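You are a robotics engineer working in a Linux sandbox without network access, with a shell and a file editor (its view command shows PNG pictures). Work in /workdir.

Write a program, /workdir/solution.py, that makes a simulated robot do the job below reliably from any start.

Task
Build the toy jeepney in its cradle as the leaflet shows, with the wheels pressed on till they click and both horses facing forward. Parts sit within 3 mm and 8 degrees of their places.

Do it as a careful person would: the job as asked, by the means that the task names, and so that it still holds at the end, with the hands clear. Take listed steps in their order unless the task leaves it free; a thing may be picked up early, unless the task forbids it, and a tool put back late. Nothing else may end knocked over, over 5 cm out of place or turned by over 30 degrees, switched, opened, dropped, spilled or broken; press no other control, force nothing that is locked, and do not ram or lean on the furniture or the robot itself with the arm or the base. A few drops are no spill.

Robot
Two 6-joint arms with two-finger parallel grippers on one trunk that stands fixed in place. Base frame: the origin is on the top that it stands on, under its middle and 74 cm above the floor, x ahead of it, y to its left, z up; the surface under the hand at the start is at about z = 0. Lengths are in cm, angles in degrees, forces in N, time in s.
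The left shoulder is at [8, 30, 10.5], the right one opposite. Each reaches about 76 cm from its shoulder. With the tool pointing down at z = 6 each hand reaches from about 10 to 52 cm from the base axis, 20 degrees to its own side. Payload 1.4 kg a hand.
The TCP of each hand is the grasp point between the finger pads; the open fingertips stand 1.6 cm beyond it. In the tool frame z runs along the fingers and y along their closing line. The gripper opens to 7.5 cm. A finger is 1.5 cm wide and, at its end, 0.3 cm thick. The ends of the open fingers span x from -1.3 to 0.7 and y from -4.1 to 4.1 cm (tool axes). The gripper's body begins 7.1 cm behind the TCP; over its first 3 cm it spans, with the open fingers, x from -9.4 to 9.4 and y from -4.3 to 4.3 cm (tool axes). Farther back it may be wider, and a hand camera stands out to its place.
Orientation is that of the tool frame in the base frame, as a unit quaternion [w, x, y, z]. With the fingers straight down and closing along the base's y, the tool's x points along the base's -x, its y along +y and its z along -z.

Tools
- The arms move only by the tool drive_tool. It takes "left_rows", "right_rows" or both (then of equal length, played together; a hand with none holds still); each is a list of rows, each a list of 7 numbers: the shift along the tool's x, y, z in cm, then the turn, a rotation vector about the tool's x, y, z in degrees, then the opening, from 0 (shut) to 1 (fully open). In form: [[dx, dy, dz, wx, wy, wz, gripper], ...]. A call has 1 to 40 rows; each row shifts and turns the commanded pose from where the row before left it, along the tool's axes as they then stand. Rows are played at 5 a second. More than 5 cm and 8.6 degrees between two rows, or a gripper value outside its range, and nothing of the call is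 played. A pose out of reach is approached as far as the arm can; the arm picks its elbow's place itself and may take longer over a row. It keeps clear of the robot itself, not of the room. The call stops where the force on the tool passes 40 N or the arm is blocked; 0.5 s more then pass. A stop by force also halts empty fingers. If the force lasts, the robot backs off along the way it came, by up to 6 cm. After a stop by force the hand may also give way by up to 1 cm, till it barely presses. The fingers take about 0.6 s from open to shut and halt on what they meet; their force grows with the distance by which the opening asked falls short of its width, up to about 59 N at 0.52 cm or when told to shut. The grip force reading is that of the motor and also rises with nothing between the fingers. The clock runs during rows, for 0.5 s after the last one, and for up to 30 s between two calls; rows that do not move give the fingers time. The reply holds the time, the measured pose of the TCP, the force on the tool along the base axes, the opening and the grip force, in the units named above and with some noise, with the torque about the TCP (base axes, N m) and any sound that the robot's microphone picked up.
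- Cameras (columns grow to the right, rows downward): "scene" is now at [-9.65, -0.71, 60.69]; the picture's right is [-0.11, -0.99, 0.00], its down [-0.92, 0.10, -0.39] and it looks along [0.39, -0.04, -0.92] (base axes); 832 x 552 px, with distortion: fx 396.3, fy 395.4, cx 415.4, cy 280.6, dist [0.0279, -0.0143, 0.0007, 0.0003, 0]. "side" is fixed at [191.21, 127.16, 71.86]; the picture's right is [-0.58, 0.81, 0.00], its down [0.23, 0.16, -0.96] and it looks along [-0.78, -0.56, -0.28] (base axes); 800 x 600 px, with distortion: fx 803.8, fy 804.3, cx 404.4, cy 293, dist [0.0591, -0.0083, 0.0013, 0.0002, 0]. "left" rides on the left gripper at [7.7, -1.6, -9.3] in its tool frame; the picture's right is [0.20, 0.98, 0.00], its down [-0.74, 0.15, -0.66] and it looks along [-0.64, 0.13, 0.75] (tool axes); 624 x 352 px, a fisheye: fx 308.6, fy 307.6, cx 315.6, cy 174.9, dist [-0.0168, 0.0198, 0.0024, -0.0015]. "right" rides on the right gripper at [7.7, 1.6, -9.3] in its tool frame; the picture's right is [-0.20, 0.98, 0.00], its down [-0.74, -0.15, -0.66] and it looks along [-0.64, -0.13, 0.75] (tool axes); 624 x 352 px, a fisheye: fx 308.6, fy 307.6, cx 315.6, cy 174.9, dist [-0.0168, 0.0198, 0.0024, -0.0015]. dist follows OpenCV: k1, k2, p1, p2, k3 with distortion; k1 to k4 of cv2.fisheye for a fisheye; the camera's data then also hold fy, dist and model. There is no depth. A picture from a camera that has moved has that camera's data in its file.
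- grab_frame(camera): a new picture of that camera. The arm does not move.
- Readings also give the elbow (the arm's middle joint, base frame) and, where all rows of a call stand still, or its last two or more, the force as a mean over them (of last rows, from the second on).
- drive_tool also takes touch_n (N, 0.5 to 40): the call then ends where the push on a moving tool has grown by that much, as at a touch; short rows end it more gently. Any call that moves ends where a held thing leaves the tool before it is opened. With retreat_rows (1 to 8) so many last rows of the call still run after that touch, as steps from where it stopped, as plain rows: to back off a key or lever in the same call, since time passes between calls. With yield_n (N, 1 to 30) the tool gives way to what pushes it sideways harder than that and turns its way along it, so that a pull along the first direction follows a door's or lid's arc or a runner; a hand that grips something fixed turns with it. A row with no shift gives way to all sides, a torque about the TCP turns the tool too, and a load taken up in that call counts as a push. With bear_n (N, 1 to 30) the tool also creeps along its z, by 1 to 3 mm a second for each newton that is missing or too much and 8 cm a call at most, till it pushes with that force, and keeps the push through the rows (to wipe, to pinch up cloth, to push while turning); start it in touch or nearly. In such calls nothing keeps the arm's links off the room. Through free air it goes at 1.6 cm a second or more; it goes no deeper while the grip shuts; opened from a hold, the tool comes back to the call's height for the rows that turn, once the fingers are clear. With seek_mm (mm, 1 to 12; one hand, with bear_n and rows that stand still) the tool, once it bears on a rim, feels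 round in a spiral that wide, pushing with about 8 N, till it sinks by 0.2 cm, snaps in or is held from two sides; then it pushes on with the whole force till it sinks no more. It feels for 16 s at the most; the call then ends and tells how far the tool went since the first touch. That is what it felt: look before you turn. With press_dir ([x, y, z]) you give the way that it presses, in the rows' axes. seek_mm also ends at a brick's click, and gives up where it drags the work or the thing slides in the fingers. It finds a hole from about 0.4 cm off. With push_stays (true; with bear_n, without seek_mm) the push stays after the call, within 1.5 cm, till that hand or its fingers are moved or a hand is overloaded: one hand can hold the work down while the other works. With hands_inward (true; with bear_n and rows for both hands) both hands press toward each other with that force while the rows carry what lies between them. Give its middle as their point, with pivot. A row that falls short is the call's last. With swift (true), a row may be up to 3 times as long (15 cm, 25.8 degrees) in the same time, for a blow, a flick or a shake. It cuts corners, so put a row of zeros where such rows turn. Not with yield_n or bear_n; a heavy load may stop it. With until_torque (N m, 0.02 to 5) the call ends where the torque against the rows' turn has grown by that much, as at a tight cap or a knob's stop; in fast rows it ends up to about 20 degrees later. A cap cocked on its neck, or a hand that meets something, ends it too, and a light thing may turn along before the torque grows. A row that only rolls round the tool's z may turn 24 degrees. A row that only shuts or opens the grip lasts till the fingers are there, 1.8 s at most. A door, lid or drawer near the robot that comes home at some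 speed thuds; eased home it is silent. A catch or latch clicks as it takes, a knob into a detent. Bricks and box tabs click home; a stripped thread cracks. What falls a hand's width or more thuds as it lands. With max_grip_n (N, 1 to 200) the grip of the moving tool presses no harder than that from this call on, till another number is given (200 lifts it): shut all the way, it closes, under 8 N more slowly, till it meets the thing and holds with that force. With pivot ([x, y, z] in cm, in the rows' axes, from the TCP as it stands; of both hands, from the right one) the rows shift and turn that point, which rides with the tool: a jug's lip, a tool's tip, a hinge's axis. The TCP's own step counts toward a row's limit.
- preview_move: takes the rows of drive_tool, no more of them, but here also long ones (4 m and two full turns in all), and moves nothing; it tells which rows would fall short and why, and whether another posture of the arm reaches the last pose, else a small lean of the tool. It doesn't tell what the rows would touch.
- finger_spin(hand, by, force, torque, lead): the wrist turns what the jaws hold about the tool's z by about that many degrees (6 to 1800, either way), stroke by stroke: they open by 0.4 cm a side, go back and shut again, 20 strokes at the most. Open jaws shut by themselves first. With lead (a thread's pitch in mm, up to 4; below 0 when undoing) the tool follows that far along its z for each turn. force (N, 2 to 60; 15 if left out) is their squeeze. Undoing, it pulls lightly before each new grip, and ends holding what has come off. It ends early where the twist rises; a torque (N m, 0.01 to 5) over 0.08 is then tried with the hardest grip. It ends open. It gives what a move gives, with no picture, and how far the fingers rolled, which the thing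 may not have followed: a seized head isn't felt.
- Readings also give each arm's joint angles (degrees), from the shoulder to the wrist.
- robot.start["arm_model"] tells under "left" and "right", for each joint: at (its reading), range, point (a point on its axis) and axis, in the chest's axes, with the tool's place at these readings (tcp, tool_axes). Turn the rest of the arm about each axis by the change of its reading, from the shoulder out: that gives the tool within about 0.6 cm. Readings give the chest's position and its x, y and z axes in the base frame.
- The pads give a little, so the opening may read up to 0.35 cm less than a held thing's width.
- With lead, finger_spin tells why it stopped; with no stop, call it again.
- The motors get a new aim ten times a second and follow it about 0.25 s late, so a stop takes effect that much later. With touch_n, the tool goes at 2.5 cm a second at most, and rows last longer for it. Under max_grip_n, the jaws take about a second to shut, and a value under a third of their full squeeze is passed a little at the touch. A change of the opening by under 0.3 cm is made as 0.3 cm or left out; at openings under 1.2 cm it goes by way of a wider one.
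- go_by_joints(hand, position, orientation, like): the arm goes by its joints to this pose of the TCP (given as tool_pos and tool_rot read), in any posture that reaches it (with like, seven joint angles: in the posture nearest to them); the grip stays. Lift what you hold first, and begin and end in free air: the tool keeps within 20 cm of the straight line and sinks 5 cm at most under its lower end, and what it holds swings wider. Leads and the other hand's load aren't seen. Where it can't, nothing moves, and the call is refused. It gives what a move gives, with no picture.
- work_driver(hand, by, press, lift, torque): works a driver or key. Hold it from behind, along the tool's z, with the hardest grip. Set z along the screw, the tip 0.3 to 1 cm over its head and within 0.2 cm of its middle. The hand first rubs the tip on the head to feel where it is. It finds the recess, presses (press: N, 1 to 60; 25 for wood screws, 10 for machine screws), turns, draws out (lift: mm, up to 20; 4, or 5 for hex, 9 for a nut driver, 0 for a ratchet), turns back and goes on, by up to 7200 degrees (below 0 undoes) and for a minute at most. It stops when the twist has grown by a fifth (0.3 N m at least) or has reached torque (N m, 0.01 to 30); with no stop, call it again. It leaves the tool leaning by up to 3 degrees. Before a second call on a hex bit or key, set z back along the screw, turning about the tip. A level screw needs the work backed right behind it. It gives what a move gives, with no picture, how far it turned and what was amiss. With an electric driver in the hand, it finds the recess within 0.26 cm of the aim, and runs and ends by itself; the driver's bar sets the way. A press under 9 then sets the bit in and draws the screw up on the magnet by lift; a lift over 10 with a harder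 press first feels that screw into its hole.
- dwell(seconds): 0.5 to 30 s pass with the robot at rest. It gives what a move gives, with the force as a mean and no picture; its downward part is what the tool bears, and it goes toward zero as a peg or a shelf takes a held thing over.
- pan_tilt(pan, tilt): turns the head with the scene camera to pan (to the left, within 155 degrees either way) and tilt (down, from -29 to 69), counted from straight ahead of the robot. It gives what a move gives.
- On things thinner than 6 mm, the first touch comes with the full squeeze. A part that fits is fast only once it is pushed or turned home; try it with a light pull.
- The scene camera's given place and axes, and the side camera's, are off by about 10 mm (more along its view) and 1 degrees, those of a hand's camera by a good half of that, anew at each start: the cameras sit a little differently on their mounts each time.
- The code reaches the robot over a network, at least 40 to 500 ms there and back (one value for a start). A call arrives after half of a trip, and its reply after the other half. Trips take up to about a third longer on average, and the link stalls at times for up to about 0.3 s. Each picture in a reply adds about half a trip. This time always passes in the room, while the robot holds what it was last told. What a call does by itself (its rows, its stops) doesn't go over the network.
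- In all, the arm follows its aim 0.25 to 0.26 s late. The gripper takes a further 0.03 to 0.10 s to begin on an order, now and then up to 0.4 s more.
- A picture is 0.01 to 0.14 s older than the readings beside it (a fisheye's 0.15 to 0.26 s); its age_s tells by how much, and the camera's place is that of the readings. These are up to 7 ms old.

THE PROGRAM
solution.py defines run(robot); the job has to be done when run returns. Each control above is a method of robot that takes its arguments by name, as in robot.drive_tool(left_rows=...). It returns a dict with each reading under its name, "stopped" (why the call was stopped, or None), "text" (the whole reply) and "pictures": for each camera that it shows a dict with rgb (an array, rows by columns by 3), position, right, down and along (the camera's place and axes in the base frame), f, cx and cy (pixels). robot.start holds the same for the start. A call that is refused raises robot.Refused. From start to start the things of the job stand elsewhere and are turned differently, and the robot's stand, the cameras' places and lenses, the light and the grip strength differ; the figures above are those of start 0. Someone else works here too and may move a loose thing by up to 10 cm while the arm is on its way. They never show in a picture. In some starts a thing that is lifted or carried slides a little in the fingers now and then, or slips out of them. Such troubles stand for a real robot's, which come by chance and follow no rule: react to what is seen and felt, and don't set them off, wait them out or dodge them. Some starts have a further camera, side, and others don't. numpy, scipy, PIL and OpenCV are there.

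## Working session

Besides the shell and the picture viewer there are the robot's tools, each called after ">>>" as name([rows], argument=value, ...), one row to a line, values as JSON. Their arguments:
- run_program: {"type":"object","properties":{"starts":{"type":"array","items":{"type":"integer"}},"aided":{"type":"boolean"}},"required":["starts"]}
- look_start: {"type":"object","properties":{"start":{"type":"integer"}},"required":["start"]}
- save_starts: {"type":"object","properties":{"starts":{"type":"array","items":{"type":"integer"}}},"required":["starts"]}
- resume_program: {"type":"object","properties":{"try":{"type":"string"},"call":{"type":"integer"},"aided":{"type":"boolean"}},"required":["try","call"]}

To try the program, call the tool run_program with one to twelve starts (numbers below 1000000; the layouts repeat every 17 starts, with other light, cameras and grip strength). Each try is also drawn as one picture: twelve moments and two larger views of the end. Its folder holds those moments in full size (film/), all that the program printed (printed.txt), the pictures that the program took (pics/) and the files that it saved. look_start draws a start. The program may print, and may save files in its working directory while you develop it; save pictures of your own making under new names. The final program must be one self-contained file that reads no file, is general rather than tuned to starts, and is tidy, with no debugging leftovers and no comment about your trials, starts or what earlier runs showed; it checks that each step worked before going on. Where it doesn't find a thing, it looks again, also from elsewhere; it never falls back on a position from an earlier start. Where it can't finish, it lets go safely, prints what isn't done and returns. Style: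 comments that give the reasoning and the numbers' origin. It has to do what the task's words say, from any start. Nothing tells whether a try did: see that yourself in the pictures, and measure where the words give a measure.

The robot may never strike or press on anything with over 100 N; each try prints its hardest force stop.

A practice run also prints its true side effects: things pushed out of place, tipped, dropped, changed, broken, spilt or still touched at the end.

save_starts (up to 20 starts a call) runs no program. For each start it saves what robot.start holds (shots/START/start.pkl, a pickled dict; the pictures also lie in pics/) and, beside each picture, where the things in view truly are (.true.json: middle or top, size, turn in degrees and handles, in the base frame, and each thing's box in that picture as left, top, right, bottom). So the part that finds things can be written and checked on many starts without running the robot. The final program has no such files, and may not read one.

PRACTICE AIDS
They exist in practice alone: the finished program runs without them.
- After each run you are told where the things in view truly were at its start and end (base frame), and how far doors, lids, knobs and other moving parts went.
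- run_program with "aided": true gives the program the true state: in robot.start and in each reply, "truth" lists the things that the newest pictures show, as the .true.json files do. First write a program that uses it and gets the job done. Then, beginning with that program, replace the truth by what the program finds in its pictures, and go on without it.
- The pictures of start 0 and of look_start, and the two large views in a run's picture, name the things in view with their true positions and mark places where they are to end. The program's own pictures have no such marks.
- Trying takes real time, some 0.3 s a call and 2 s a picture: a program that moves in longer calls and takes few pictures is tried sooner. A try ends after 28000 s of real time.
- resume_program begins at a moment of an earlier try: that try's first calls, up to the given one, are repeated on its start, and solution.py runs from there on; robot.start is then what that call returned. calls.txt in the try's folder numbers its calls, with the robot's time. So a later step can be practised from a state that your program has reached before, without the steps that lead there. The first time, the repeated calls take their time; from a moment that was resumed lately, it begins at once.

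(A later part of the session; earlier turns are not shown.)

```bash
cd /workdir && wc -l src/*.py && cat solution.py && ls
```

```text
   170 src/a_geom.py
   134 src/b_kit.py
   267 src/c_vision.py
    75 src/d_arm.py
   180 src/e_belief.py
   196 src/f_world.py
   139 src/g_plan.py
   142 src/h_arm.py
    99 src/i_grips.py
   197 src/j_planner.py
   226 src/k_scout.py
   300 src/l_builder.py
  2125 total
import sys,os; sys.path.insert(0,'/workdir')
os.environ['OMP_NUM_THREADS']=os.environ['OPENBLAS_NUM_THREADS']='1'
import devrun,load
from devrun import *
cv2.setNumThreads(1)
A=list(range(14))
PLAN={19:[4,5,7,12,13],20:[4,5,7,13,12],37:[7,13,4,5],22:[7,6,8,9,10,11],26:[7,4,5,12,13],30:[4,5,8,9,10,11],31:[4,5,6,7,12,13],33:[4,5,7,13],21:[6,8,9,10,11,4],25:[6,7,13,12,8,9],18:A[4:],17:[6,8,9,10,11]}
def run(robot):
    k=int(os.getcwd().split('start')[-1].split('_')[0])
    if k==37: load.SKEW_IN_SLOT=0
    if k in(17,21):
        rel=Builder.release
        def release(B,arm,seat):
            if arm.load.kind=='roof' and seat.holder is not None:
                for dx in(0,.5,1,0,-.5,-1,0):
                    arm.glide(seat_pose(seat)@shift(dx,0,.08)@inv(arm.load.local),.25); devrun.log('ROOFX',dx); hook('seated',B,arm,seat); B.look(arm,arm.load)
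            return rel(B,arm,seat)
        Builder.release=release
    main(robot,PLAN.get(k,A),45)
__pycache__
cal1.pkl
cal1.py
cal2.py
cal3.pkl
cal3.py
crop.py
dev.py
devrun.py
ds.py
ds011.pkl
ed.py
fake.py
far.py
gen1.py
gen2.py
ins.py
kerr.py
kin.py
lay.py
load.py
mkds.py
mont.py
o1.txt
o2.txt
ov.py
par.pkl
path1.pkl
path2.pkl
pics
pm.py
rec.py
rect.py
runs
shots
sol_main.py
solution.py
src
src_011
start0
t1.py
t10.py
t11.py
t12.py
t13.py
t14.py
t15.py
t16.py
t2.py
t20.py
t21.py
t22.py
t23.py
t24.py
t25.py
t26.py
t3.py
t4.py
t5.py
t6.py
t7.py
t8.py
t9.py
tr.py
v
vis0.py
```

```bash
cd /workdir && cat src/l_builder.py
```

```text
# ----------------------------------------------------------------------------------------------
# The work.
# ----------------------------------------------------------------------------------------------
JUST_GRIPPED = spread((0.06, 0.03, 0.05), (0.7, 1.5, 0.7))
JUST_LEFT = spread((0.12, 0.1, 0.18), (1.5, 2, 1.5))
CARRIED = spread((0.05, 0.005, 0.04), (0.1, 1, 0.1))
TOUCHED = spread((0.06, 0.06, 0), (0, 0, 0.4))      # the play of the chassis in its cradle
# Offsets tried in turn when a part lands on a rim, along and across the line of sight, in units of
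# the play: 0.15 cm in a slot or on a peg, 0.22 cm on an axle.
HOPS = [(0, 0), (0, 0), (-1, 0), (1, 0), (0, 1), (0, -1), (-2, 0), (2, 0)]


class Builder(Scout):
    def __init__(self, robot):
        super().__init__(robot)
        self.failed = []

    # ---- Taking a part ----

    def sight(self, arm, part):
        """Makes sure that the part, and the board that it may be in, are where they were."""
        before, found = part.pose, self.look(arm, part)
        for thing in part.chain:
            if found[thing] is False and thing is not self.chassis:
                thing.lost = True
                raise Setback(f"the {thing.kind} is not where it was")
        if np.linalg.norm(untwist(inv(before) @ part.pose) / spread(2.5, 25)) > 1:
            raise Setback(f"the {part.kind} has been moved")

    def approach(self, arm, part, aim, opening):
        """Goes to the pose aim(), which follows the part. A part that may have been moved or is
        known only roughly is first looked at from higher up."""
        doubt = np.trace(self.world.belief.doubt(self.world.belief.between(arm.hand, part)[1])[:3, :3])
        if part.holder is None or doubt > 0.4 ** 2:
            for higher in (shift(5 * UP) @ aim(), shift(2 * UP) @ aim() @ shift(0, 0, -5)):
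                q, room = arm.hand.posture(higher)
                if room > 0 and Space(self.world, arm.hand, max(opening, 4)).clearance(q)[0] > 1:
                    arm.travel(q, max(opening, 4))
                    self.sight(arm, part)
                    break
        q, room = arm.hand.posture(aim())
        if room < -1 * DEG:
            raise Setback("out of reach")
        arm.travel(q, opening)
        self.sight(arm, part)

    def pick(self, move):
        arm, part, opening = self.use(move.hand), move.part, move.width + SPARE_TO_TAKE

        def aim(back=0):
            return part.pose @ move.grip @ move.skew @ shift(0, 0, -back)
        self.approach(arm, part, lambda: arm.stood_off(aim()), opening)
        arm.settle(arm.stood_off(aim()), 0.6)
        arm.glide(aim(STAND_OFF / 2))
        self.sight(arm, part)
        arm.settle(aim(STAND_OFF / 2), 0.3)
        if arm.glide(aim(), 0.7) or arm.miss(aim()) > 0.8:
            arm.glide(arm.stood_off(aim()))
            raise Setback(f"something is in the way of the {part.kind}")
        arm.open_to(0)
        trace("gripped", self, arm, move)
        # The pads give a little. A horse that is taken lengthwise may be met at its nose or its chest.
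        if abs(arm.width - move.width + 0.1) > (0.75 if part.kind == "horse" and move.width > 1 else 0.4):
            arm.let_go(opening)
            part.loosen(NUDGED[0])
            part.lost = not self.look(arm, part)[part]
            raise Setback(f"the fingers did not close on the {part.kind}")
        arm.held_width = arm.width
        askew = spread((0.15, 0, 0.15), (0, 4, 0)) * np.linalg.norm(rotvec(move.skew[:3, :3])) / (15 * DEG)
        part.gripped_by(arm.hand, move.grip, JUST_GRIPPED + askew)
        if np.linalg.norm(arm.reply[arm.name + "_ft_force"]) > 9:
            arm.relax()
        arm.glide(shift(LIFT) @ arm.hand.pose, 0.5)
        self.look(arm, part)

    def drag(self, part):
        """Draws a far part nearer, pressing on its edge with about 4 N."""
        hand = min(self.arms, key=lambda hand: np.linalg.norm(part.pose[:3, 3] - hand.links.foot))
        plan = plan_drag(self.world, hand, part)
        if plan is None:
            raise Setback(f"the {part.kind} cannot be reached")
        (touch, pull), arm = plan, self.use(hand)
        trace("drag", (part.pose @ touch)[:3, 3], pull, untwist(touch))
        self.approach(arm, part, lambda: shift(2.5 * UP) @ part.pose @ touch, 0)
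        arm.glide(shift(0.8 * UP) @ part.pose @ touch)
        self.sight(arm, part)
        arm.settle(shift(0.6 * UP) @ part.pose @ touch, 0.2)
        down = arm.line_to(part.pose @ touch, 0.4)
        along = arm.line_to(shift(pull) @ part.pose @ touch, 0.6, down[-1])
        up = arm.line_to(shift(pull + 3 * UP) @ part.pose @ touch, 1.0, along[-1])
        arm.play(down + [arm.leading(T, -4 * UP) for T in down[-1:] * 3 + along] + up)
        part.local, part.lost = shift(pull) @ part.local, True

    # ---- Setting it down ----

    def turned_to_suit(self, arm, seat):
        """The seat, with the held part turned the way that suits the hand best; None if none does."""
        part = arm.load
        turns = same_looking_turns(part.kind)
        cost = pose_costs(Space(self.world, arm.hand, OPEN, [part], other_parked=True),
                          seat_pose(seat) @ turns @ inv(part.local), arm.width + SPARE_TO_LEAVE, way_out_of(seat))
        return seat._replace(local=seat.local @ turns[cost.argmin()]) if np.isfinite(cost.min()) else None

    def place(self, arm, seat):
        """Brings the held part into the seat, looking and feeling; it is still held at the end."""
        part, watch = arm.load, [arm.load] + [seat.holder] * (seat.holder is not None)
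        way = unit(way_out_of(seat))
        on_axle = abs(way @ UP) < 0.5
        depth, play = (1.05, 0.22) if on_axle else (0.8, 0.15)      # how far it goes in, and its play
        # The camera sees a panel edge-on and can't tell well where its ends are. So it goes in toe
        # first, slides up to the slot's end and then lowers its heel, as one does by hand.
        toe_first = part.kind == "panel" and seat.holder is self.chassis
        toe = np.array([7.46 * np.sign(part.local[0, 0]) * toe_first, 0, 0])
        heel_up = shift(toe - 0.5 * unit(toe)) @ pose(rot(3 * DEG * np.cross(UP, unit(toe)))) @ shift(-toe)

        def aim(gap, hop=(0, 0), stance=heel_up):
            """The tool's pose with the part `gap` cm short of its seat."""
            sight = unit(np.cross(way, np.cross(seat_pose(seat)[:3, 3] - arm.hand.camera.pose[:3, 3], way)))
            aside = play * (hop[0] * sight + hop[1] * np.cross(way, sight))
            return shift(gap * way + aside) @ seat_pose(seat) @ stance @ inv(part.local)

        def short():
            return (apply(part.pose, toe) - apply(seat_pose(seat), toe)) @ way

        def lower(to, hop, stance):
            """Goes down in short steps, so as not to press hard on a rim; False if held up."""
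            for _ in range(4):
                before, step = short(), min(short() - to, 0.33)
                if step < 0.12 or -way @ arm.reply[arm.name + "_ft_force"] < -12:
                    break
                arm.glide(aim(before - step, hop, stance), 0.2)
                trace("seated", self, arm, seat)
                if before - short() < step / 3:
                    break
            return short() < to + 0.27
        q, room = arm.hand.postures(np.array([shift(up * UP) @ aim(gap) for gap, up in ((depth + 1, 0.8), (1.5, 3), (1.5, 0))]))
        arm.travel(q[np.argmax(np.minimum(Space(self.world, arm.hand, arm.width).clearance(q), 0.4) - (room < 0))])
        part.loosen(CARRIED)
        self.look(arm, *watch)
        if seat.holder is None:
            arm.glide(aim(0.5), 0.7)
            arm.settle(aim(0.5), 0.2)
            arm.glide(aim(-0.05), 0.25)
            return
        for hop in HOPS:
            arm.glide(aim(depth + 0.35, hop), 0.6)
            self.look(arm, *watch)
            arm.settle(aim(depth + 0.3, hop), 0.11)
            trace("hover", self, arm, seat)
            arm.glide(aim(depth - 0.45, hop), 0.2)
            trace("seated", self, arm, seat)
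            if on_axle:
                if self.press(arm, -way, short):
                    return
            elif toe_first:
                if lower(0.2, hop, heel_up):
                    slide = arm.line_to(shift(seat_pose(seat)[:3, :3] @ unit(toe) * 0.8) @ arm.hand.pose, 0.25)
                    arm.play(slide + arm.line_to(aim(0.25, hop, shift(0.3 * unit(toe))), 0.2, slide[-1]))
                    trace("seated", self, arm, seat)
                    if lower(-0.05, hop, np.eye(4)):
                        return
            elif lower(-0.05, hop, np.eye(4)):
                return
            arm.glide(shift((depth + 0.35 - short()) * way) @ arm.hand.pose, 0.5)
            part.loosen(CARRIED)
            seat.holder.loosen(TOUCHED)
        raise Setback(f"the {part.kind} does not go into its place")

    def press(self, arm, way, short):
        """Pushes a wheel along its axle, harder and harder, until it is heard to click. If the first
        push leaves it far short, the axle has missed the bore."""
        unloaded, clicks = arm.reading, arm.clicks
        for newtons in (10, 16, 22, 28, 34):
            stopped = arm.lean(newtons, way, unloaded)
            trace("press", newtons, short(), untwist(inv(unloaded) @ arm.reading) / spread(1, 1))
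            if stopped or arm.clicks > clicks or not -1.2 < short() < 0.8 - newtons / 30:
                break
        arm.relax()
        return arm.clicks > clicks

    def release(self, arm, seat):
        """Lets go, draws back, and tells whether the part sits in its seat."""
        part, clicked = arm.load, abs(way_out_of(seat) @ UP) < 0.5
        if seat.holder is None:
            part.hand_to(None, spread((0.1, 0.1, 0.15), 2))
        else:
            part.put(seat.holder, seat.local, IN_SLOT if clicked else JUST_LEFT)
            seat.holder.loosen(TOUCHED)
        arm.let_go(arm.width + SPARE_TO_LEAVE + 0.1)
        if clicked:
            self.look(arm)
            return True
        return self.sits(part, seat, arm.shoot())

    def sits(self, part, seat, shot):
        """Whether the part is seen in its seat with all its foot down. A long part may rest on a rim
        with one end, 0.74 cm up; if this picture can't rule that out, others are taken."""
        foot, seen, eyes = np.vstack(part.shape.solids[0][:2])[::2] * (1, 1, 0), False, []
        for last in (False, False, True):
            seen = bool(self.study(shot, part)[part]) or seen
            trace("left", self, part, seat)
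            if seen and seat.holder is None:
                return True
            if seen:
                T, rows = self.world.belief.between(seat.holder, part)
                off = np.abs(apply(inv(seat.local) @ T, foot) - foot)
                heights = np.c_[np.tile(UP, (len(foot), 1)), np.cross(foot, UP)] @ rows
                doubt = 1.5 * np.sqrt(self.world.belief.doubt(heights).diagonal())
                trace("corners", off[:, 2], doubt, off[:, :2].max(0))
                if (off[:, 2] + doubt * (not last)).max() < 0.37 and off[:, :2].mean(0).max() < 0.27:
                    step = untwist(inv(seat.local) @ T)
                    part.put(seat.holder, seat.local @ flat(step[0], step[1], step[5]), IN_SLOT)
                    return True
            if not last:
                eyes.append(shot.hand.camera.pose[:3, 3])
                shot = self.view(apply(part.pose, part.shape.centre), [part], eyes)
        part.lost = not seen
        return False

    # ---- The steps ----

    def carry_out(self, move):
        """Makes a move; gives the seat in which the part then sits."""
        trace("move", self, move)
        arm, part = self.arms[move.hand], move.part
        self.failed.append(move)        # until it has worked
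        if arm.load is not part:
            self.pick(move)
        turned = self.turned_to_suit(arm, move.seat)
        if turned is None:
            raise Setback(f"the {part.kind} sits in the fingers otherwise than planned")
        self.place(arm, turned)
        if not self.release(arm, turned):
            raise Setback(f"the {part.kind} does not sit right")
        self.failed.pop()
        return move.seat

    def in_the_way(self, part, seat):
        """The waiting part, nearest first, without which this one could be taken and set in place."""
        places = np.array([part.pose[:3, 3], seat_pose(seat)[:3, 3]])

        def distance(thing):
            return cKDTree(apply(thing.pose, thing.shape.skin)).query(places)[0].min()
        near = sorted((thing for thing in self.world.things if thing.known and thing.kind in FACES and thing is not part
                       and thing.holder in (None, *self.boards.values()) and distance(thing) < 16), key=distance)

        def possible(without):
            planner = Planner(self.world, part, without)
            return np.isfinite(planner.take.min() + planner.leaves(seat).min())
        if near and not possible(()) and possible(near):
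            return next((thing for thing in near if possible([thing])), near[0])
        return None

    def advance(self, part, seat):
        """Does the next thing that brings the part nearer to its seat. True once it sits there."""
        held = next((arm.load for arm in self.arms.values() if arm.load), None)
        if held is None:
            for thing in self.world.things:
                if thing is not self.leaflet and (thing.lost or not thing.placed):
                    self.search(thing)
        places = [seat_pose(seat)[:3, 3], part.pose[:3, 3]]
        if held in (None, part):
            move = Planner(self.world, part, failed=self.failed).next_move(seat)
            if np.isfinite(move.cost):
                return self.carry_out(move) is seat
        other = held or self.in_the_way(part, seat)
        move = other and Planner(self.world, other, keep_off=places, failed=self.failed).to_stop()
        if move and np.isfinite(move.cost):
            self.carry_out(move)
        elif held is None and part.holder is None:
            self.drag(part)
        else:
            raise Setback(f"there is no way to bring the {part.kind} to its place")
        return False

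    def mount(self, part, seat):
        reason = "it took too many moves"
        for _ in range(10):
            try:
                if self.advance(part, seat):
                    return
            except Setback as setback:
                reason = str(setback)
                trace("SETBACK", reason)
        raise Setback(reason)

    def steps(self):
        """The leaflet's steps: each part with its seat."""
        def on(holder, x, y, z):
            return Seat(holder, shift(x, y, z), LIFT)
        chassis, stock = self.chassis, self.stock
        steps = [(stock[side][k], Seat(chassis, flat(x, side * 5.05, (1 - side) * np.pi / 2, AXLE_Z), np.array([0, side * 1.5, 0])))
                 for side in (1, -1) for k, x in enumerate(AXLES_X)]
        steps += [(bench, on(chassis, 5.7, side * 1.95, DECK)) for bench, side in zip(self.benches, SIDES)]
        steps += [(stock[1][4], on(chassis, -4.41, 0, DECK)), (self.bonnet, on(chassis, -8.7, 0, DECK))]
        steps += [(stock[side][2], on(chassis, 4.2, side * 3.54, DECK)) for side in SIDES]
        steps += [(self.roof, on(chassis, 3.3, 0, 10.41)), (self.sign, on(self.roof, -7.25, 0, 1.16))]
        return steps + [(stock[side][3], on(self.bonnet, -1.79, side * 1.6, 3.31)) for side in SIDES]
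```

```bash
cd /workdir && cat src/k_scout.py src/j_planner.py
```

```text
# ----------------------------------------------------------------------------------------------
# Looking for things.
# ----------------------------------------------------------------------------------------------
FOLDED = np.array([-20, 88, 79, 0]) * DEG       # shoulder to swing, with the hand high and near its foot
IN_SLOT = spread((0.08, 0.08, 0.02), (1, 1, 2))
# The ways (rotation vectors, degrees) in which a part can lie on the table; upright comes first.
RESTS = collections.defaultdict(lambda: [(0, 0, 0)], {
    "wheel": [(90, 0, 0), (-90, 0, 0), (0, 0, 0)], "sign": [(0, 0, 0), (0, 90, 0)]})


class Scout:
    """The arms, all the things, and the ways of finding out where these are."""

    def __init__(self, robot):
        self.world = World(robot.start)
        self.arms = {hand: Arm(robot, self.world, hand) for hand in self.world.hands.values()}
        self.left, self.right = self.arms.values()
        self.chassis = self.world.add("chassis")
        self.boards = {side: self.world.add(name + " board") for side, name in ((1, "left"), (-1, "right"))}
        self.leaflet = self.world.add("leaflet")
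        self.loose = [self.world.add(kind) for kind in ("roof", "bonnet", "bench", "bench", "sign")]
        self.roof, self.bonnet, *self.benches, self.sign = self.loose
        # Only the left board carries a windscreen.
        self.stock = {side: [] for side in SIDES}
        for side, board in self.boards.items():
            for kind, T, _ in board_slots(side)[:5 if side > 0 else 4]:
                self.stock[side].append(self.world.add(kind))
                self.stock[side][-1].put(board, T, IN_SLOT)

    def survey(self):
        """The left camera sweeps the table from high up, and all things are sought in its pictures.
        The fingers show in them too, open and nearly shut, which tells how the camera sits."""
        world, shots = self.world, []
        for arm in (self.right, self.left):
            arm.travel(np.r_[arm.q[0], FOLDED, arm.q[5]])
        for slew in (78, 56, 34, 12, -10, -32, -54, -72):
            self.left.travel(np.array([slew, -18, 84, 80, 10, 95]) * DEG, OPEN if slew > 20 else 1.2)
            shots.append(self.left.shoot())
        for k in (2, 3, 1, 4):
            world.track(shots[k], self.left.hand)
        things = (self.chassis, *self.boards.values(), self.leaflet, *self.loose)
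        sure = {thing: self.find_in(shots, thing) > 0.5 for thing in things}
        sure[self.sign] &= any(world.read_sign(shot, self.sign) for shot in shots if self.sign.known)
        for arm in self.arms.values():
            arm.to_present()
            arm.hand.parking = self.parking(arm)
        for thing in things:
            if not sure[thing] and thing is not self.leaflet:
                self.search(thing, () if thing.known else shots)

    def parking(self, arm):
        """A folded posture, to which the arm can swing freely, that points away from all the work."""
        q = np.array([np.r_[slew, FOLDED, 0] for slew in np.arange(-135, 136, 15) * DEG])
        work = np.array([thing.pose[:3, 3] for thing in self.world.things if thing.known] +
                        [other.links.foot for other in self.arms if other is not arm.hand])
        away = cKDTree(work).query(arm.hand.links.forward(q)[0][:, :3, 3] * (1, 1, 0))[0]
        clear, now = Space(self.world, arm.hand, OPEN).clearance(q), np.abs(q[:, 0] - arm.q[0]).argmin()
        tightest = np.array([clear[min(k, now):max(k, now) + 1].min() for k in range(len(q))])
        return q[np.argmax(np.minimum(away, 35) + 10 * tightest - np.abs(q[:, 0]))]

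    def use(self, hand):
        """Gives the arm of that hand, with the other one out of its way."""
        for other in self.arms.values():
            if other.hand is not hand and np.abs(other.q - other.hand.parking).max() > 0.1:
                other.travel(other.hand.parking)
        return self.arms[hand]

    def find_in(self, shots, thing, near=None):
        """Seeks a thing afresh in these pictures, anywhere or near a place. Gives the score."""
        side = next((side for side, board in self.boards.items() if board is thing), 0)

        def where(place):
            if self.chassis.known:      # the boards flank it, and the leaflet stands behind it
                x, y, _ = apply(inv(self.chassis.pose), [*place, 0])
                if side * y < 0 or (thing is self.leaflet and np.hypot(x - 30, y) > 25):
                    return False
            return near is None or np.linalg.norm(place - near[:2]) < 16
        # A board is sought together with its wheels and panel, which tell its ends apart.
        carried = [solid for part in self.world.things if part.holder is thing and part.kind in ("wheel", "panel")
                   for solid in moved(part.shape.solids, part.local)]
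        rests = [resting(thing.kind, turn) for turn in RESTS[thing.kind]]
        score = self.world.find(thing, shots, rests, Shape(thing.shape.solids + carried), where)
        if score and thing in self.loose and self.may_lean(thing):
            thing.loosen(spread((0.3, 0.3, 0.5), (8, 8, 2)))
        if score:
            self.world.track_in(shots, thing)
        for arm in self.arms.values():
            arm.to_present()
        return score

    def may_lean(self, thing):
        """A thing that seems to touch another may lie on it."""
        skin = apply(thing.pose, thing.shape.skin)
        return gaps(skin, np.zeros(len(skin)), self.world.bodies([thing])).min() < 0.5

    def vantage(self, place, without=(), eyes=(), facing=None):
        """An arm and a posture with a clear view of the place, from elsewhere than these `eyes`,
        and if possible of a face with the normal `facing`."""
        options, bodies = [], self.world.bodies(without)
        aim = np.array([0, -np.sin(12 * DEG), np.cos(12 * DEG)])      # the fingers fill the lower half
        for hand, arm in self.arms.items():
            slew = np.arctan2(*(place - hand.links.foot)[1::-1])
            q = np.array([(slew, 0, np.pi / 2, (90 - lean) * DEG, 0, roll * DEG)
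                          for lean in (-25, -5, 15, 35, 55) for roll in (-100, -60, -25, 0, 25, 60, 100)])
            cameras = np.tile(hand.links.forward(q)[0] @ hand.camera.local, (4, 1, 1))
            distance, sight = np.repeat([20, 25, 32, 42], len(q)), cameras[:, :3, :3] @ aim
            cameras[:, :3, 3] = place - distance[:, None] * sight
            q, room = hand.postures(cameras @ inv(hand.camera.local))
            clear = Space(self.world, hand, OPEN, other_parked=True).clearance(q)
            hidden = cast([(shape, shift(-place) @ T) for shape, T in bodies], -sight)[0] < distance
            cost = distance / 8 + 5 * (1 + sight[:, 2]) + 0.4 * np.abs(q - arm.q).sum(1) + 20 * hidden
            cost += sum(6 * ramp(sight @ unit(place - eye), 0.8, 1) for eye in eyes) + 2 * (arm is self.right)
            cost += 0 if facing is None else 10 * ramp(np.abs(sight @ facing), 0.65, 0.3)
            options += [(cost[k], len(options) + k, arm, q[k]) for k in np.flatnonzero((room > 0.05) & (clear > 2.5))]
        if not options:
            raise Setback("no view of the place")
        return min(options, key=lambda option: option[0])[2:]

    def view(self, place, without=(), eyes=(), facing=None):
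        arm, q = self.vantage(place, without, eyes, facing)
        self.use(arm.hand).travel(q, None if arm.load else OPEN)
        return arm.shoot()

    def study(self, shot, *things):
        """Follows the things and what holds them; tells for each whether it is where it should be.
        The fingers and the jeepney so far serve as landmarks. The loose things close by are
        checked too: someone may have moved them."""
        world, found = self.world, {}
        world.track(shot, shot.hand)
        for thing in (*things, self.chassis):
            found.update({link: world.follow(shot, link) for link in thing.chain if link.known and link not in found})
        for thing in world.things:
            if thing.known and thing not in found:
                distance = np.linalg.norm(thing.pose[:3, 3] - shot.hand.camera.pose[:3, 3])
                if thing.chain[0] is self.chassis and thing.kind != "horse" and distance < 28:
                    world.track(shot, thing)
                elif thing.holder is None and thing is not self.leaflet and distance < 35:
                    thing.lost = world.follow(shot, thing) is False and distance < 28
        trace("look", self, shot, things, found)
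        return found

    def look(self, arm, *things):
        return self.study(arm.shoot(), *things)

    def shown(self, shot, places):
        """Which of the places a picture shows, from near enough to find a small part there."""
        shot.hand.stand_at(shot.q, shot.width)
        seen, scene = apply(inv(shot.hand.camera.pose), places), self.world.scene(shot.hand)
        self.arms[shot.hand].to_present()
        distance = np.linalg.norm(seen, axis=1)
        return shot.view.shows(shot.view.project(seen), 25) & (distance < 55) & (cast(scene, unit(seen))[0] > distance - 2)

    def keep_above(self, thing):
        """A lost thing may be anywhere within 10 cm. The arms rise above all that, and stay there."""
        top = 7.5 if thing in self.boards.values() else 4.5
        fence = [(Shape([rod((0, 0), thing.shape.radius + 10, 2, 0, top, ANY)]), shift(thing.pose[:3, 3] * (1, 1, 0)))]
        for hand, arm in self.arms.items():
            space = Space(self.world, hand, OPEN)
            q = np.array([arm.q, *space.exits(arm.q)])
            centres, radii = arm_balls(hand, q, OPEN)
            free = np.array([gaps(balls, radii, fence).min() > 1 for balls in centres])
            if not free[0] and (free & (space.clearance(q) > 1)).any():
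                arm.travel(q[np.argmax(free & (space.clearance(q) > 1))])
        self.world.fenced_off = fence

    def search(self, thing, shots=()):
        """Finds a thing that is lost, or not sure; `shots` have been searched for it in vain."""
        thing.lost = True
        try:
            if thing.placed:
                self.keep_above(thing)
            if not any(self.spotted(shot, thing) for shot in self.sweep(thing, shots)):
                raise Setback(f"the {thing.kind} was not found")
        finally:
            self.world.fenced_off = []

    def sweep(self, thing, shots):
        """Pictures of where the thing was, from two sides, then of what none has shown, nearest first."""
        grid = np.array([(x, y, 1.5) for x in range(-25, 71, 6) for y in range(-45, 96, 6)])
        places = grid[self.world.on_table(grid, -12)]
        start = apply(thing.pose, thing.shape.centre) if thing.placed else places.mean(0)
        places = places[np.argsort(np.linalg.norm(places - start, axis=1))]
        unseen, eyes = np.ones(len(places), bool), []
        for shot in shots:
            unseen &= ~self.shown(shot, places)
        for k in range(16):
            place = start if k < 2 and thing.placed else places[unseen.argmax()]
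            unseen &= np.linalg.norm(places - place, axis=1) > 1
            try:
                shot = self.view(place, eyes=eyes[-1:])
            except Setback:
                continue
            eyes.append(shot.hand.camera.pose[:3, 3])
            unseen &= ~self.shown(shot, places)
            unseen |= not unseen.any()
            yield shot

    def spotted(self, shot, thing):
        """Whether the picture shows a lost thing: in its slot after all, or else somewhere else."""
        self.study(shot, *thing.chain[-2:-1])
        if thing.holder is not None:
            thing.lost = False
            if thing.known and self.world.follow(shot, thing):
                return True
        return bool(self.find_in([shot], thing)) and self.confirm(thing, shot)

    def confirm(self, thing, shot):
        """A find counts if it was seen well and whole, or else if a look from elsewhere bears it out.
        A sign has to be read: other yellow things look like it, and it may be upside down."""
        middle, eyes, is_sign = apply(thing.pose, thing.shape.centre), [shot.hand.camera.pose[:3, 3]], thing is self.sign
        corners = apply(inv(shot.hand.camera.pose) @ thing.pose, thing.shape.skin)
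        whole = shot.view.shows(shot.view.project(corners), 10).all() and np.linalg.norm(middle - eyes[0]) < 30
        well_seen = whole and self.world.match(shot, thing).score > 0.62
        if well_seen and not self.may_lean(thing) and (not is_sign or self.world.read_sign(shot, thing)):
            return True
        second = self.view(middle, [thing], eyes, thing.pose[:3, 0] if is_sign else None)
        self.study(second)
        if self.find_in([second], thing, middle):
            well_seen &= bool(self.world.track(shot, thing))
            if is_sign and not any(self.world.read_sign(picture, thing) for picture in (second, shot)):
                thing.lost = not (well_seen and thing.pose[2, 2] > 0.8)
        for arm in self.arms.values():
            arm.to_present()
        return thing.known


# ----------------------------------------------------------------------------------------------
# Planning the next move of a part: straight to its seat, or by way of one or two stops, where
# it gets another grip or another hand. Costs are in about the risk of a tilt of 40 degrees.
# ----------------------------------------------------------------------------------------------
Move = collections.namedtuple("Move", "cost part hand grip width skew seat")

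# Beyond the reach of a square grip, the fingers may close askew (degrees about the tool's x and z):
# a free part then turns into line with the pads. A slot allows little of that.
SKEWS = sorted(((abs(x) * 1.5 + abs(z)) / 5, (x, 0, z))
               for x in (0, -8, 8, -16, 16) for z in (0, -10, 10, -20, 20, -35, 35))
SKEW_IN_SLOT, STOP_COST = 6.5, 5
# How a part may be stood on the table (rotation vector, degrees), and the cost of its tipping over.
STANDS = collections.defaultdict(lambda: [((0, 0, 0), 0)], {
    "wheel": [((90, 0, 0), 0)], "bench": [((0, 0, 0), 0), ((0, 90, 0), 3)], "panel": [((0, 0, 0), 4)],
    "windscreen": [((0, 0, 0), 4)], "horse": [((0, 0, 0), 3)]})


class Planner:
    def __init__(self, world, part, without=(), keep_off=(), failed=()):
        """`without` are things taken to be gone; stops are to be far from the places `keep_off`;
        grips like those of the `failed` moves are dearer."""
        self.world, self.part, self.without, self.keep_off = world, part, [part, *without], keep_off
        self.grips, self.hands = Grips(part), list(world.hands.values())
        self.spaces = [Space(world, hand, OPEN, self.without, other_parked=True) for hand in self.hands]
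        self.take, self.skew = map(np.array, zip(*map(self.takes, self.spaces)))
        self.shunned = np.zeros(self.take.shape)
        for move in (move for move in failed if move.part is part):
            unlike = np.linalg.norm((self.grips.pose - move.grip) * (3, 3, 3, 1), axis=(1, 2))
            self.shunned[self.hands.index(move.hand)] += 4 * ramp(unlike, 3, 1)
        if not isinstance(part.holder, Hand):
            self.take, self.shunned = self.take + self.shunned, 0

    def costs(self, space, T, spare=SPARE_TO_TAKE, way_out=LIFT):
        return pose_costs(space, T @ self.grips.pose, self.grips.width + spare, way_out)

    def takes(self, space):
        """For each grip, the cost of taking the part where it is, and the skew that this needs."""
        grips, part = self.grips, self.part
        cost, skews = np.full(len(grips.cost), np.inf), np.zeros((len(grips.cost), 3))
        if isinstance(part.holder, Hand):
            cost[0] = 0 if part.holder is space.hand else np.inf
            return cost, skews
        for extra, skew in SKEWS[:1] if part.kind == "wheel" else SKEWS:
            if extra <= SKEW_IN_SLOT or part.holder is None:
                i = np.flatnonzero(cost > extra + grips.cost)
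                new = extra + grips.cost[i] + pose_costs(space, part.pose @ grips.pose[i] @ about_pad(skew),
                                                         grips.width[i] + SPARE_TO_TAKE, LIFT)
                skews[i[new < cost[i]]], cost[i] = skew, np.minimum(cost[i], new)
        return cost, skews

    def leaves(self, seat):
        """For each hand and grip, the cost of setting the part into the seat."""
        strays = [(thing.shape, thing.pose) for thing in self.world.things
                  if thing.known and thing.holder is None and thing not in self.without and thing.kind in FACES]
        swept = np.vstack([apply(shift(out * way_out_of(seat)) @ seat_pose(seat), self.part.shape.skin) for out in (0, 0.7, 1.4)])
        if gaps(swept, np.zeros(len(swept)), strays).min() < 0.6:
            return np.full(self.take.shape, np.inf)
        return self.grips.best_in_family(np.array([self.costs(space, seat_pose(seat), SPARE_TO_LEAVE, way_out_of(seat))
                                                   for space in self.spaces]))

    def best(self, total, seat):
        h, k = np.unravel_index(total.argmin(), total.shape)
        return Move(total[h, k], self.part, self.hands[h], self.grips.pose[k], self.grips.width[k],
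                    about_pad(self.skew[h, k]), seat)

    def next_move(self, seat):
        leave = self.leaves(seat)
        direct = self.best(self.take + self.shunned + leave, seat)
        if direct.cost < STOP_COST + 2 or np.isinf(leave.min()):
            return direct
        return min(direct, self.to_stop(leave), key=lambda move: move.cost)

    def to_stop(self, leave=0):
        """The best move to a stop, if it costs `leave` to finish with each hand and grip. Stops on
        the table are first rated as if it were bare, and in full only once they seem best."""
        stops = self.slot_stops() + self.table_stops() if np.isfinite(self.take.min()) else []
        if not stops:
            return self.best(self.take + np.inf, None)
        stops, extra = [stop for stop, _ in stops], STOP_COST + np.array([cost for _, cost in stops])
        bare = [Space(self.world, hand, OPEN, self.world.things, other_parked=True) for hand in self.hands]

        def rate(stop, spaces):
            return [self.costs(space, seat_pose(stop)) for space in spaces]
        exact = np.array([stop.holder is not None for stop in stops])
        work = np.array([rate(stop, self.spaces if full else bare) for stop, full in zip(stops, exact)], np.float32)
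        while True:
            down, up = self.grips.best_in_family(work), work + self.grips.cost
            last = extra + (up + leave).min((1, 2))
            onward = np.minimum(last, extra + (up + (down + last[:, None, None]).min(0)).min((1, 2)))
            total = self.take + down + onward[:, None, None]
            k = total.min((1, 2)).argmin()
            if exact[k] or np.isinf(total[k].min()):
                return self.best(total[k], stops[k])
            work[k], exact[k] = rate(stops[k], self.spaces), True

    def wanted_free(self, place):
        return any(np.linalg.norm(place[:2] - spot[:2]) < 10 + self.part.shape.radius for spot in self.keep_off)

    def slot_stops(self):
        """Empty slots in the boards, either way round. A panel also stands on end in a windscreen's."""
        kind, stops = self.part.kind, []
        for board in (thing for thing in self.world.things if thing.known and thing.kind.endswith("board")):
            others = [(thing.shape, thing.pose) for thing in self.world.things
                      if thing.known and thing not in (board, self.part)]
            for slot_kind, T, _ in board_slots(1 if board.kind == "left board" else -1):
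                ways = [np.eye(4)] * (slot_kind == kind)
                if (slot_kind, kind) == ("windscreen", "panel"):
                    ways = [flat(0, 0, np.pi / 2) @ resting(kind, (0, turn, 0)) for turn in (-90, 90)]
                place = apply(board.pose @ T, [(0, 0, 0.5)])
                if gaps(place, np.zeros(1), others)[0] > 0.8 and not self.wanted_free(place[0]):
                    stops += [(Seat(board, T @ flat(0, 0, yaw) @ way, LIFT), 1) for way in ways for yaw in (0, np.pi)]
        return stops

    def table_stops(self):
        """Poses on bare table, in the best spots for each hand and for both together."""
        world, bodies, kind = self.world, self.world.bodies([self.part]), self.part.kind
        spots = np.array([(x, y, 1.0) for x in np.arange(-30, 70, 3) for y in np.arange(-50, 100, 3)])
        spots = spots[world.on_table(spots, 3) & (gaps(spots, np.zeros(len(spots)), bodies) > 2.5)]
        spots = spots[[not self.wanted_free(spot) for spot in spots]]
        elbow_room = cKDTree(np.vstack([apply(T, shape.skin) for shape, T in bodies])).query(spots)[0]
        # A hand works best 25 to 42 cm from its foot, and in front of the head's pole.
        awkward = np.array([np.maximum(np.abs(np.linalg.norm(spots - hand.links.foot, axis=1) - 33.5) - 8.5, 0)
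                            for hand in self.hands]) + np.maximum(5 - spots[:, 0], 0)
        chosen = []
        for weights, count in (((0.5, 0), 5), ((0.5, 0.5), 3)):
            merit = np.minimum(elbow_room, 12) - weights @ awkward
            for _ in range(min(count, len(spots))):
                chosen.append(merit.argmax())
                merit[np.linalg.norm(spots - spots[chosen[-1]], axis=1) < 5] -= 3
        skin, yaws = self.part.shape.skin[::3], np.arange(0, 360, 360 if kind == "wheel" else 24) * DEG
        poses = [(flat(*spots[k, :2], yaw) @ resting(kind, turn), cost)
                 for k in set(chosen) for yaw in yaws for turn, cost in STANDS[kind]]
        return [(Seat(None, T, LIFT), cost) for T, cost in poses if gaps(apply(T, skin), np.zeros(len(skin)), bodies).min() > 2]


# ----------------------------------------------------------------------------------------------
# A part beyond the reach of any grip is drawn nearer. With the hand rolled on its side and nearly
# level, the shut fingers reach 7 cm farther than a grip does. On a flat top they would only slide,
# as they rub no harder than the table: their sloping underside has to lie on a far edge.
# ----------------------------------------------------------------------------------------------
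CELL, CELLS = 0.2, 45       # height maps: cm a cell, and cells to either side of the part's middle


def height_map(shape, T):
    grid = np.stack(np.meshgrid(*[np.arange(-CELLS, CELLS + 1) * CELL] * 2, 0, indexing="ij"), -1)[:, :, 0]
    rays = unit(grid.reshape(-1, 3) - 1000 * UP)
    depth = shape.cast(apply(inv(T), 1000 * UP), rays @ T[:3, :3])[0]
    return np.maximum(1000 + depth * rays[:, 2], 0).reshape(grid.shape[:2])


def resting_heights(heights, R):
    """Over each cell, the height of the tool point at which the shut fingers, turned by R, touch."""
    ring = np.concatenate([np.linspace(a, b, 25) for a, b in itertools.pairwise([(0, -1), (0, 1), (1, 1), (1, -1), (0, -1)])])
    points = np.vstack([np.c_[0.54 + (back - 0.54) * ring[:, 0], outer * ring[:, 1], np.full(len(ring), z)] @ R.T
                        for z in np.arange(1.6, -3, -0.08) for back, _, outer in [finger_section(z)]])
    points = points[np.argsort(points[:, 2])]
    cells, lowest = np.unique(np.rint(points[:, :2] / CELL).astype(int), axis=0, return_index=True)
    padded, n = np.pad(heights, CELLS), len(heights)
    return functools.reduce(np.maximum, (padded[i:i + n, j:j + n] - z for (i, j), z in zip(cells + CELLS, points[lowest, 2])))


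def plan_drag(world, hand, part):
    """The tool's pose in the part's frame and the shift to make, or None."""
    middle = apply(part.pose, part.shape.centre)
    frame = flat(*middle[:2], np.arctan2(*(middle - hand.links.foot)[1::-1]))     # x points away from the arm
    heights, skin = height_map(part.shape, inv(frame) @ part.pose), apply(part.pose, part.shape.skin)
    pulls = []
    for turn in np.arange(-45, 46, 15) * DEG:
        way = -frame[:3, :3] @ (np.cos(turn), np.sin(turn), 0)
        free = [gaps(skin + cm * way, np.zeros(len(skin)), world.obstacles([part])).min() > 0.8 for cm in range(2, 11)]
        length = 1 + np.argmin([*free, False])
        tipping = 3 * (part.kind == "bench") * (1 - (way @ part.pose[:3, 0]) ** 2)
        pulls += [(length * way, tipping - 0.4 * length * np.cos(turn))] * int(length > 2)
    options = []
    for tilt, roll in itertools.product(range(40, 71, 5), range(-90, 91, 30)):
        R = hand.links.forward([0, 0, np.pi / 2, (90 - tilt) * DEG, 0, roll * DEG])[0][0, :3, :3]
        resting_at = resting_heights(heights, R)
        slope = np.stack(np.gradient(cv2.blur(resting_at, (3, 3)), CELL), -1)
        for pull, cost in pulls:
            # The fingers have to rise along the pull, also if they come down 0.4 cm off.
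            rise = slope @ (unit(pull) @ frame[:3, :2])
            hold = minimum_filter(np.where(rise > 0.55 * np.linalg.norm(slope, axis=2), np.minimum(rise, 0.5), 0), 3)
            i, j = np.nonzero(hold > 0.14)
            X = np.tile(pose(R), (len(i), 1, 1))
            X[:, :3, 3] = np.c_[(i - CELLS) * CELL, (j - CELLS) * CELL, resting_at[i, j]]
            room = hand.postures(shift(1.5 * UP) @ frame @ X)[1]
            costs = cost - 8 * hold[i, j] - 6 * cv2.blur(hold, (5, 5))[i, j] + 3 * ramp(room, 8 * DEG, 0) + 99 * (room < 2 * DEG)
            options += [(costs[k], frame @ X[k], pull) for k in np.argsort(costs)[:6:2] if costs[k] < 50]
    space, balls = Space(world, hand, 0, [part], other_parked=True), hand_balls(0, 0)
    for _, X, pull in sorted(options, key=lambda option: option[0]):
        q, room = hand.postures(np.array([shift(share * pull) @ X for share in np.linspace(0, 1, 6)]))
        lies_on_it = gaps(apply(shift(0.3 * UP) @ X, balls[:, :3]), balls[:, 3], [(part.shape, part.pose)]).min() < 0
        if room.min() > 1 * DEG and space.clearance(q).min() > 0.45 and not lies_on_it:
            return inv(part.pose) @ X, pull
    return None
```

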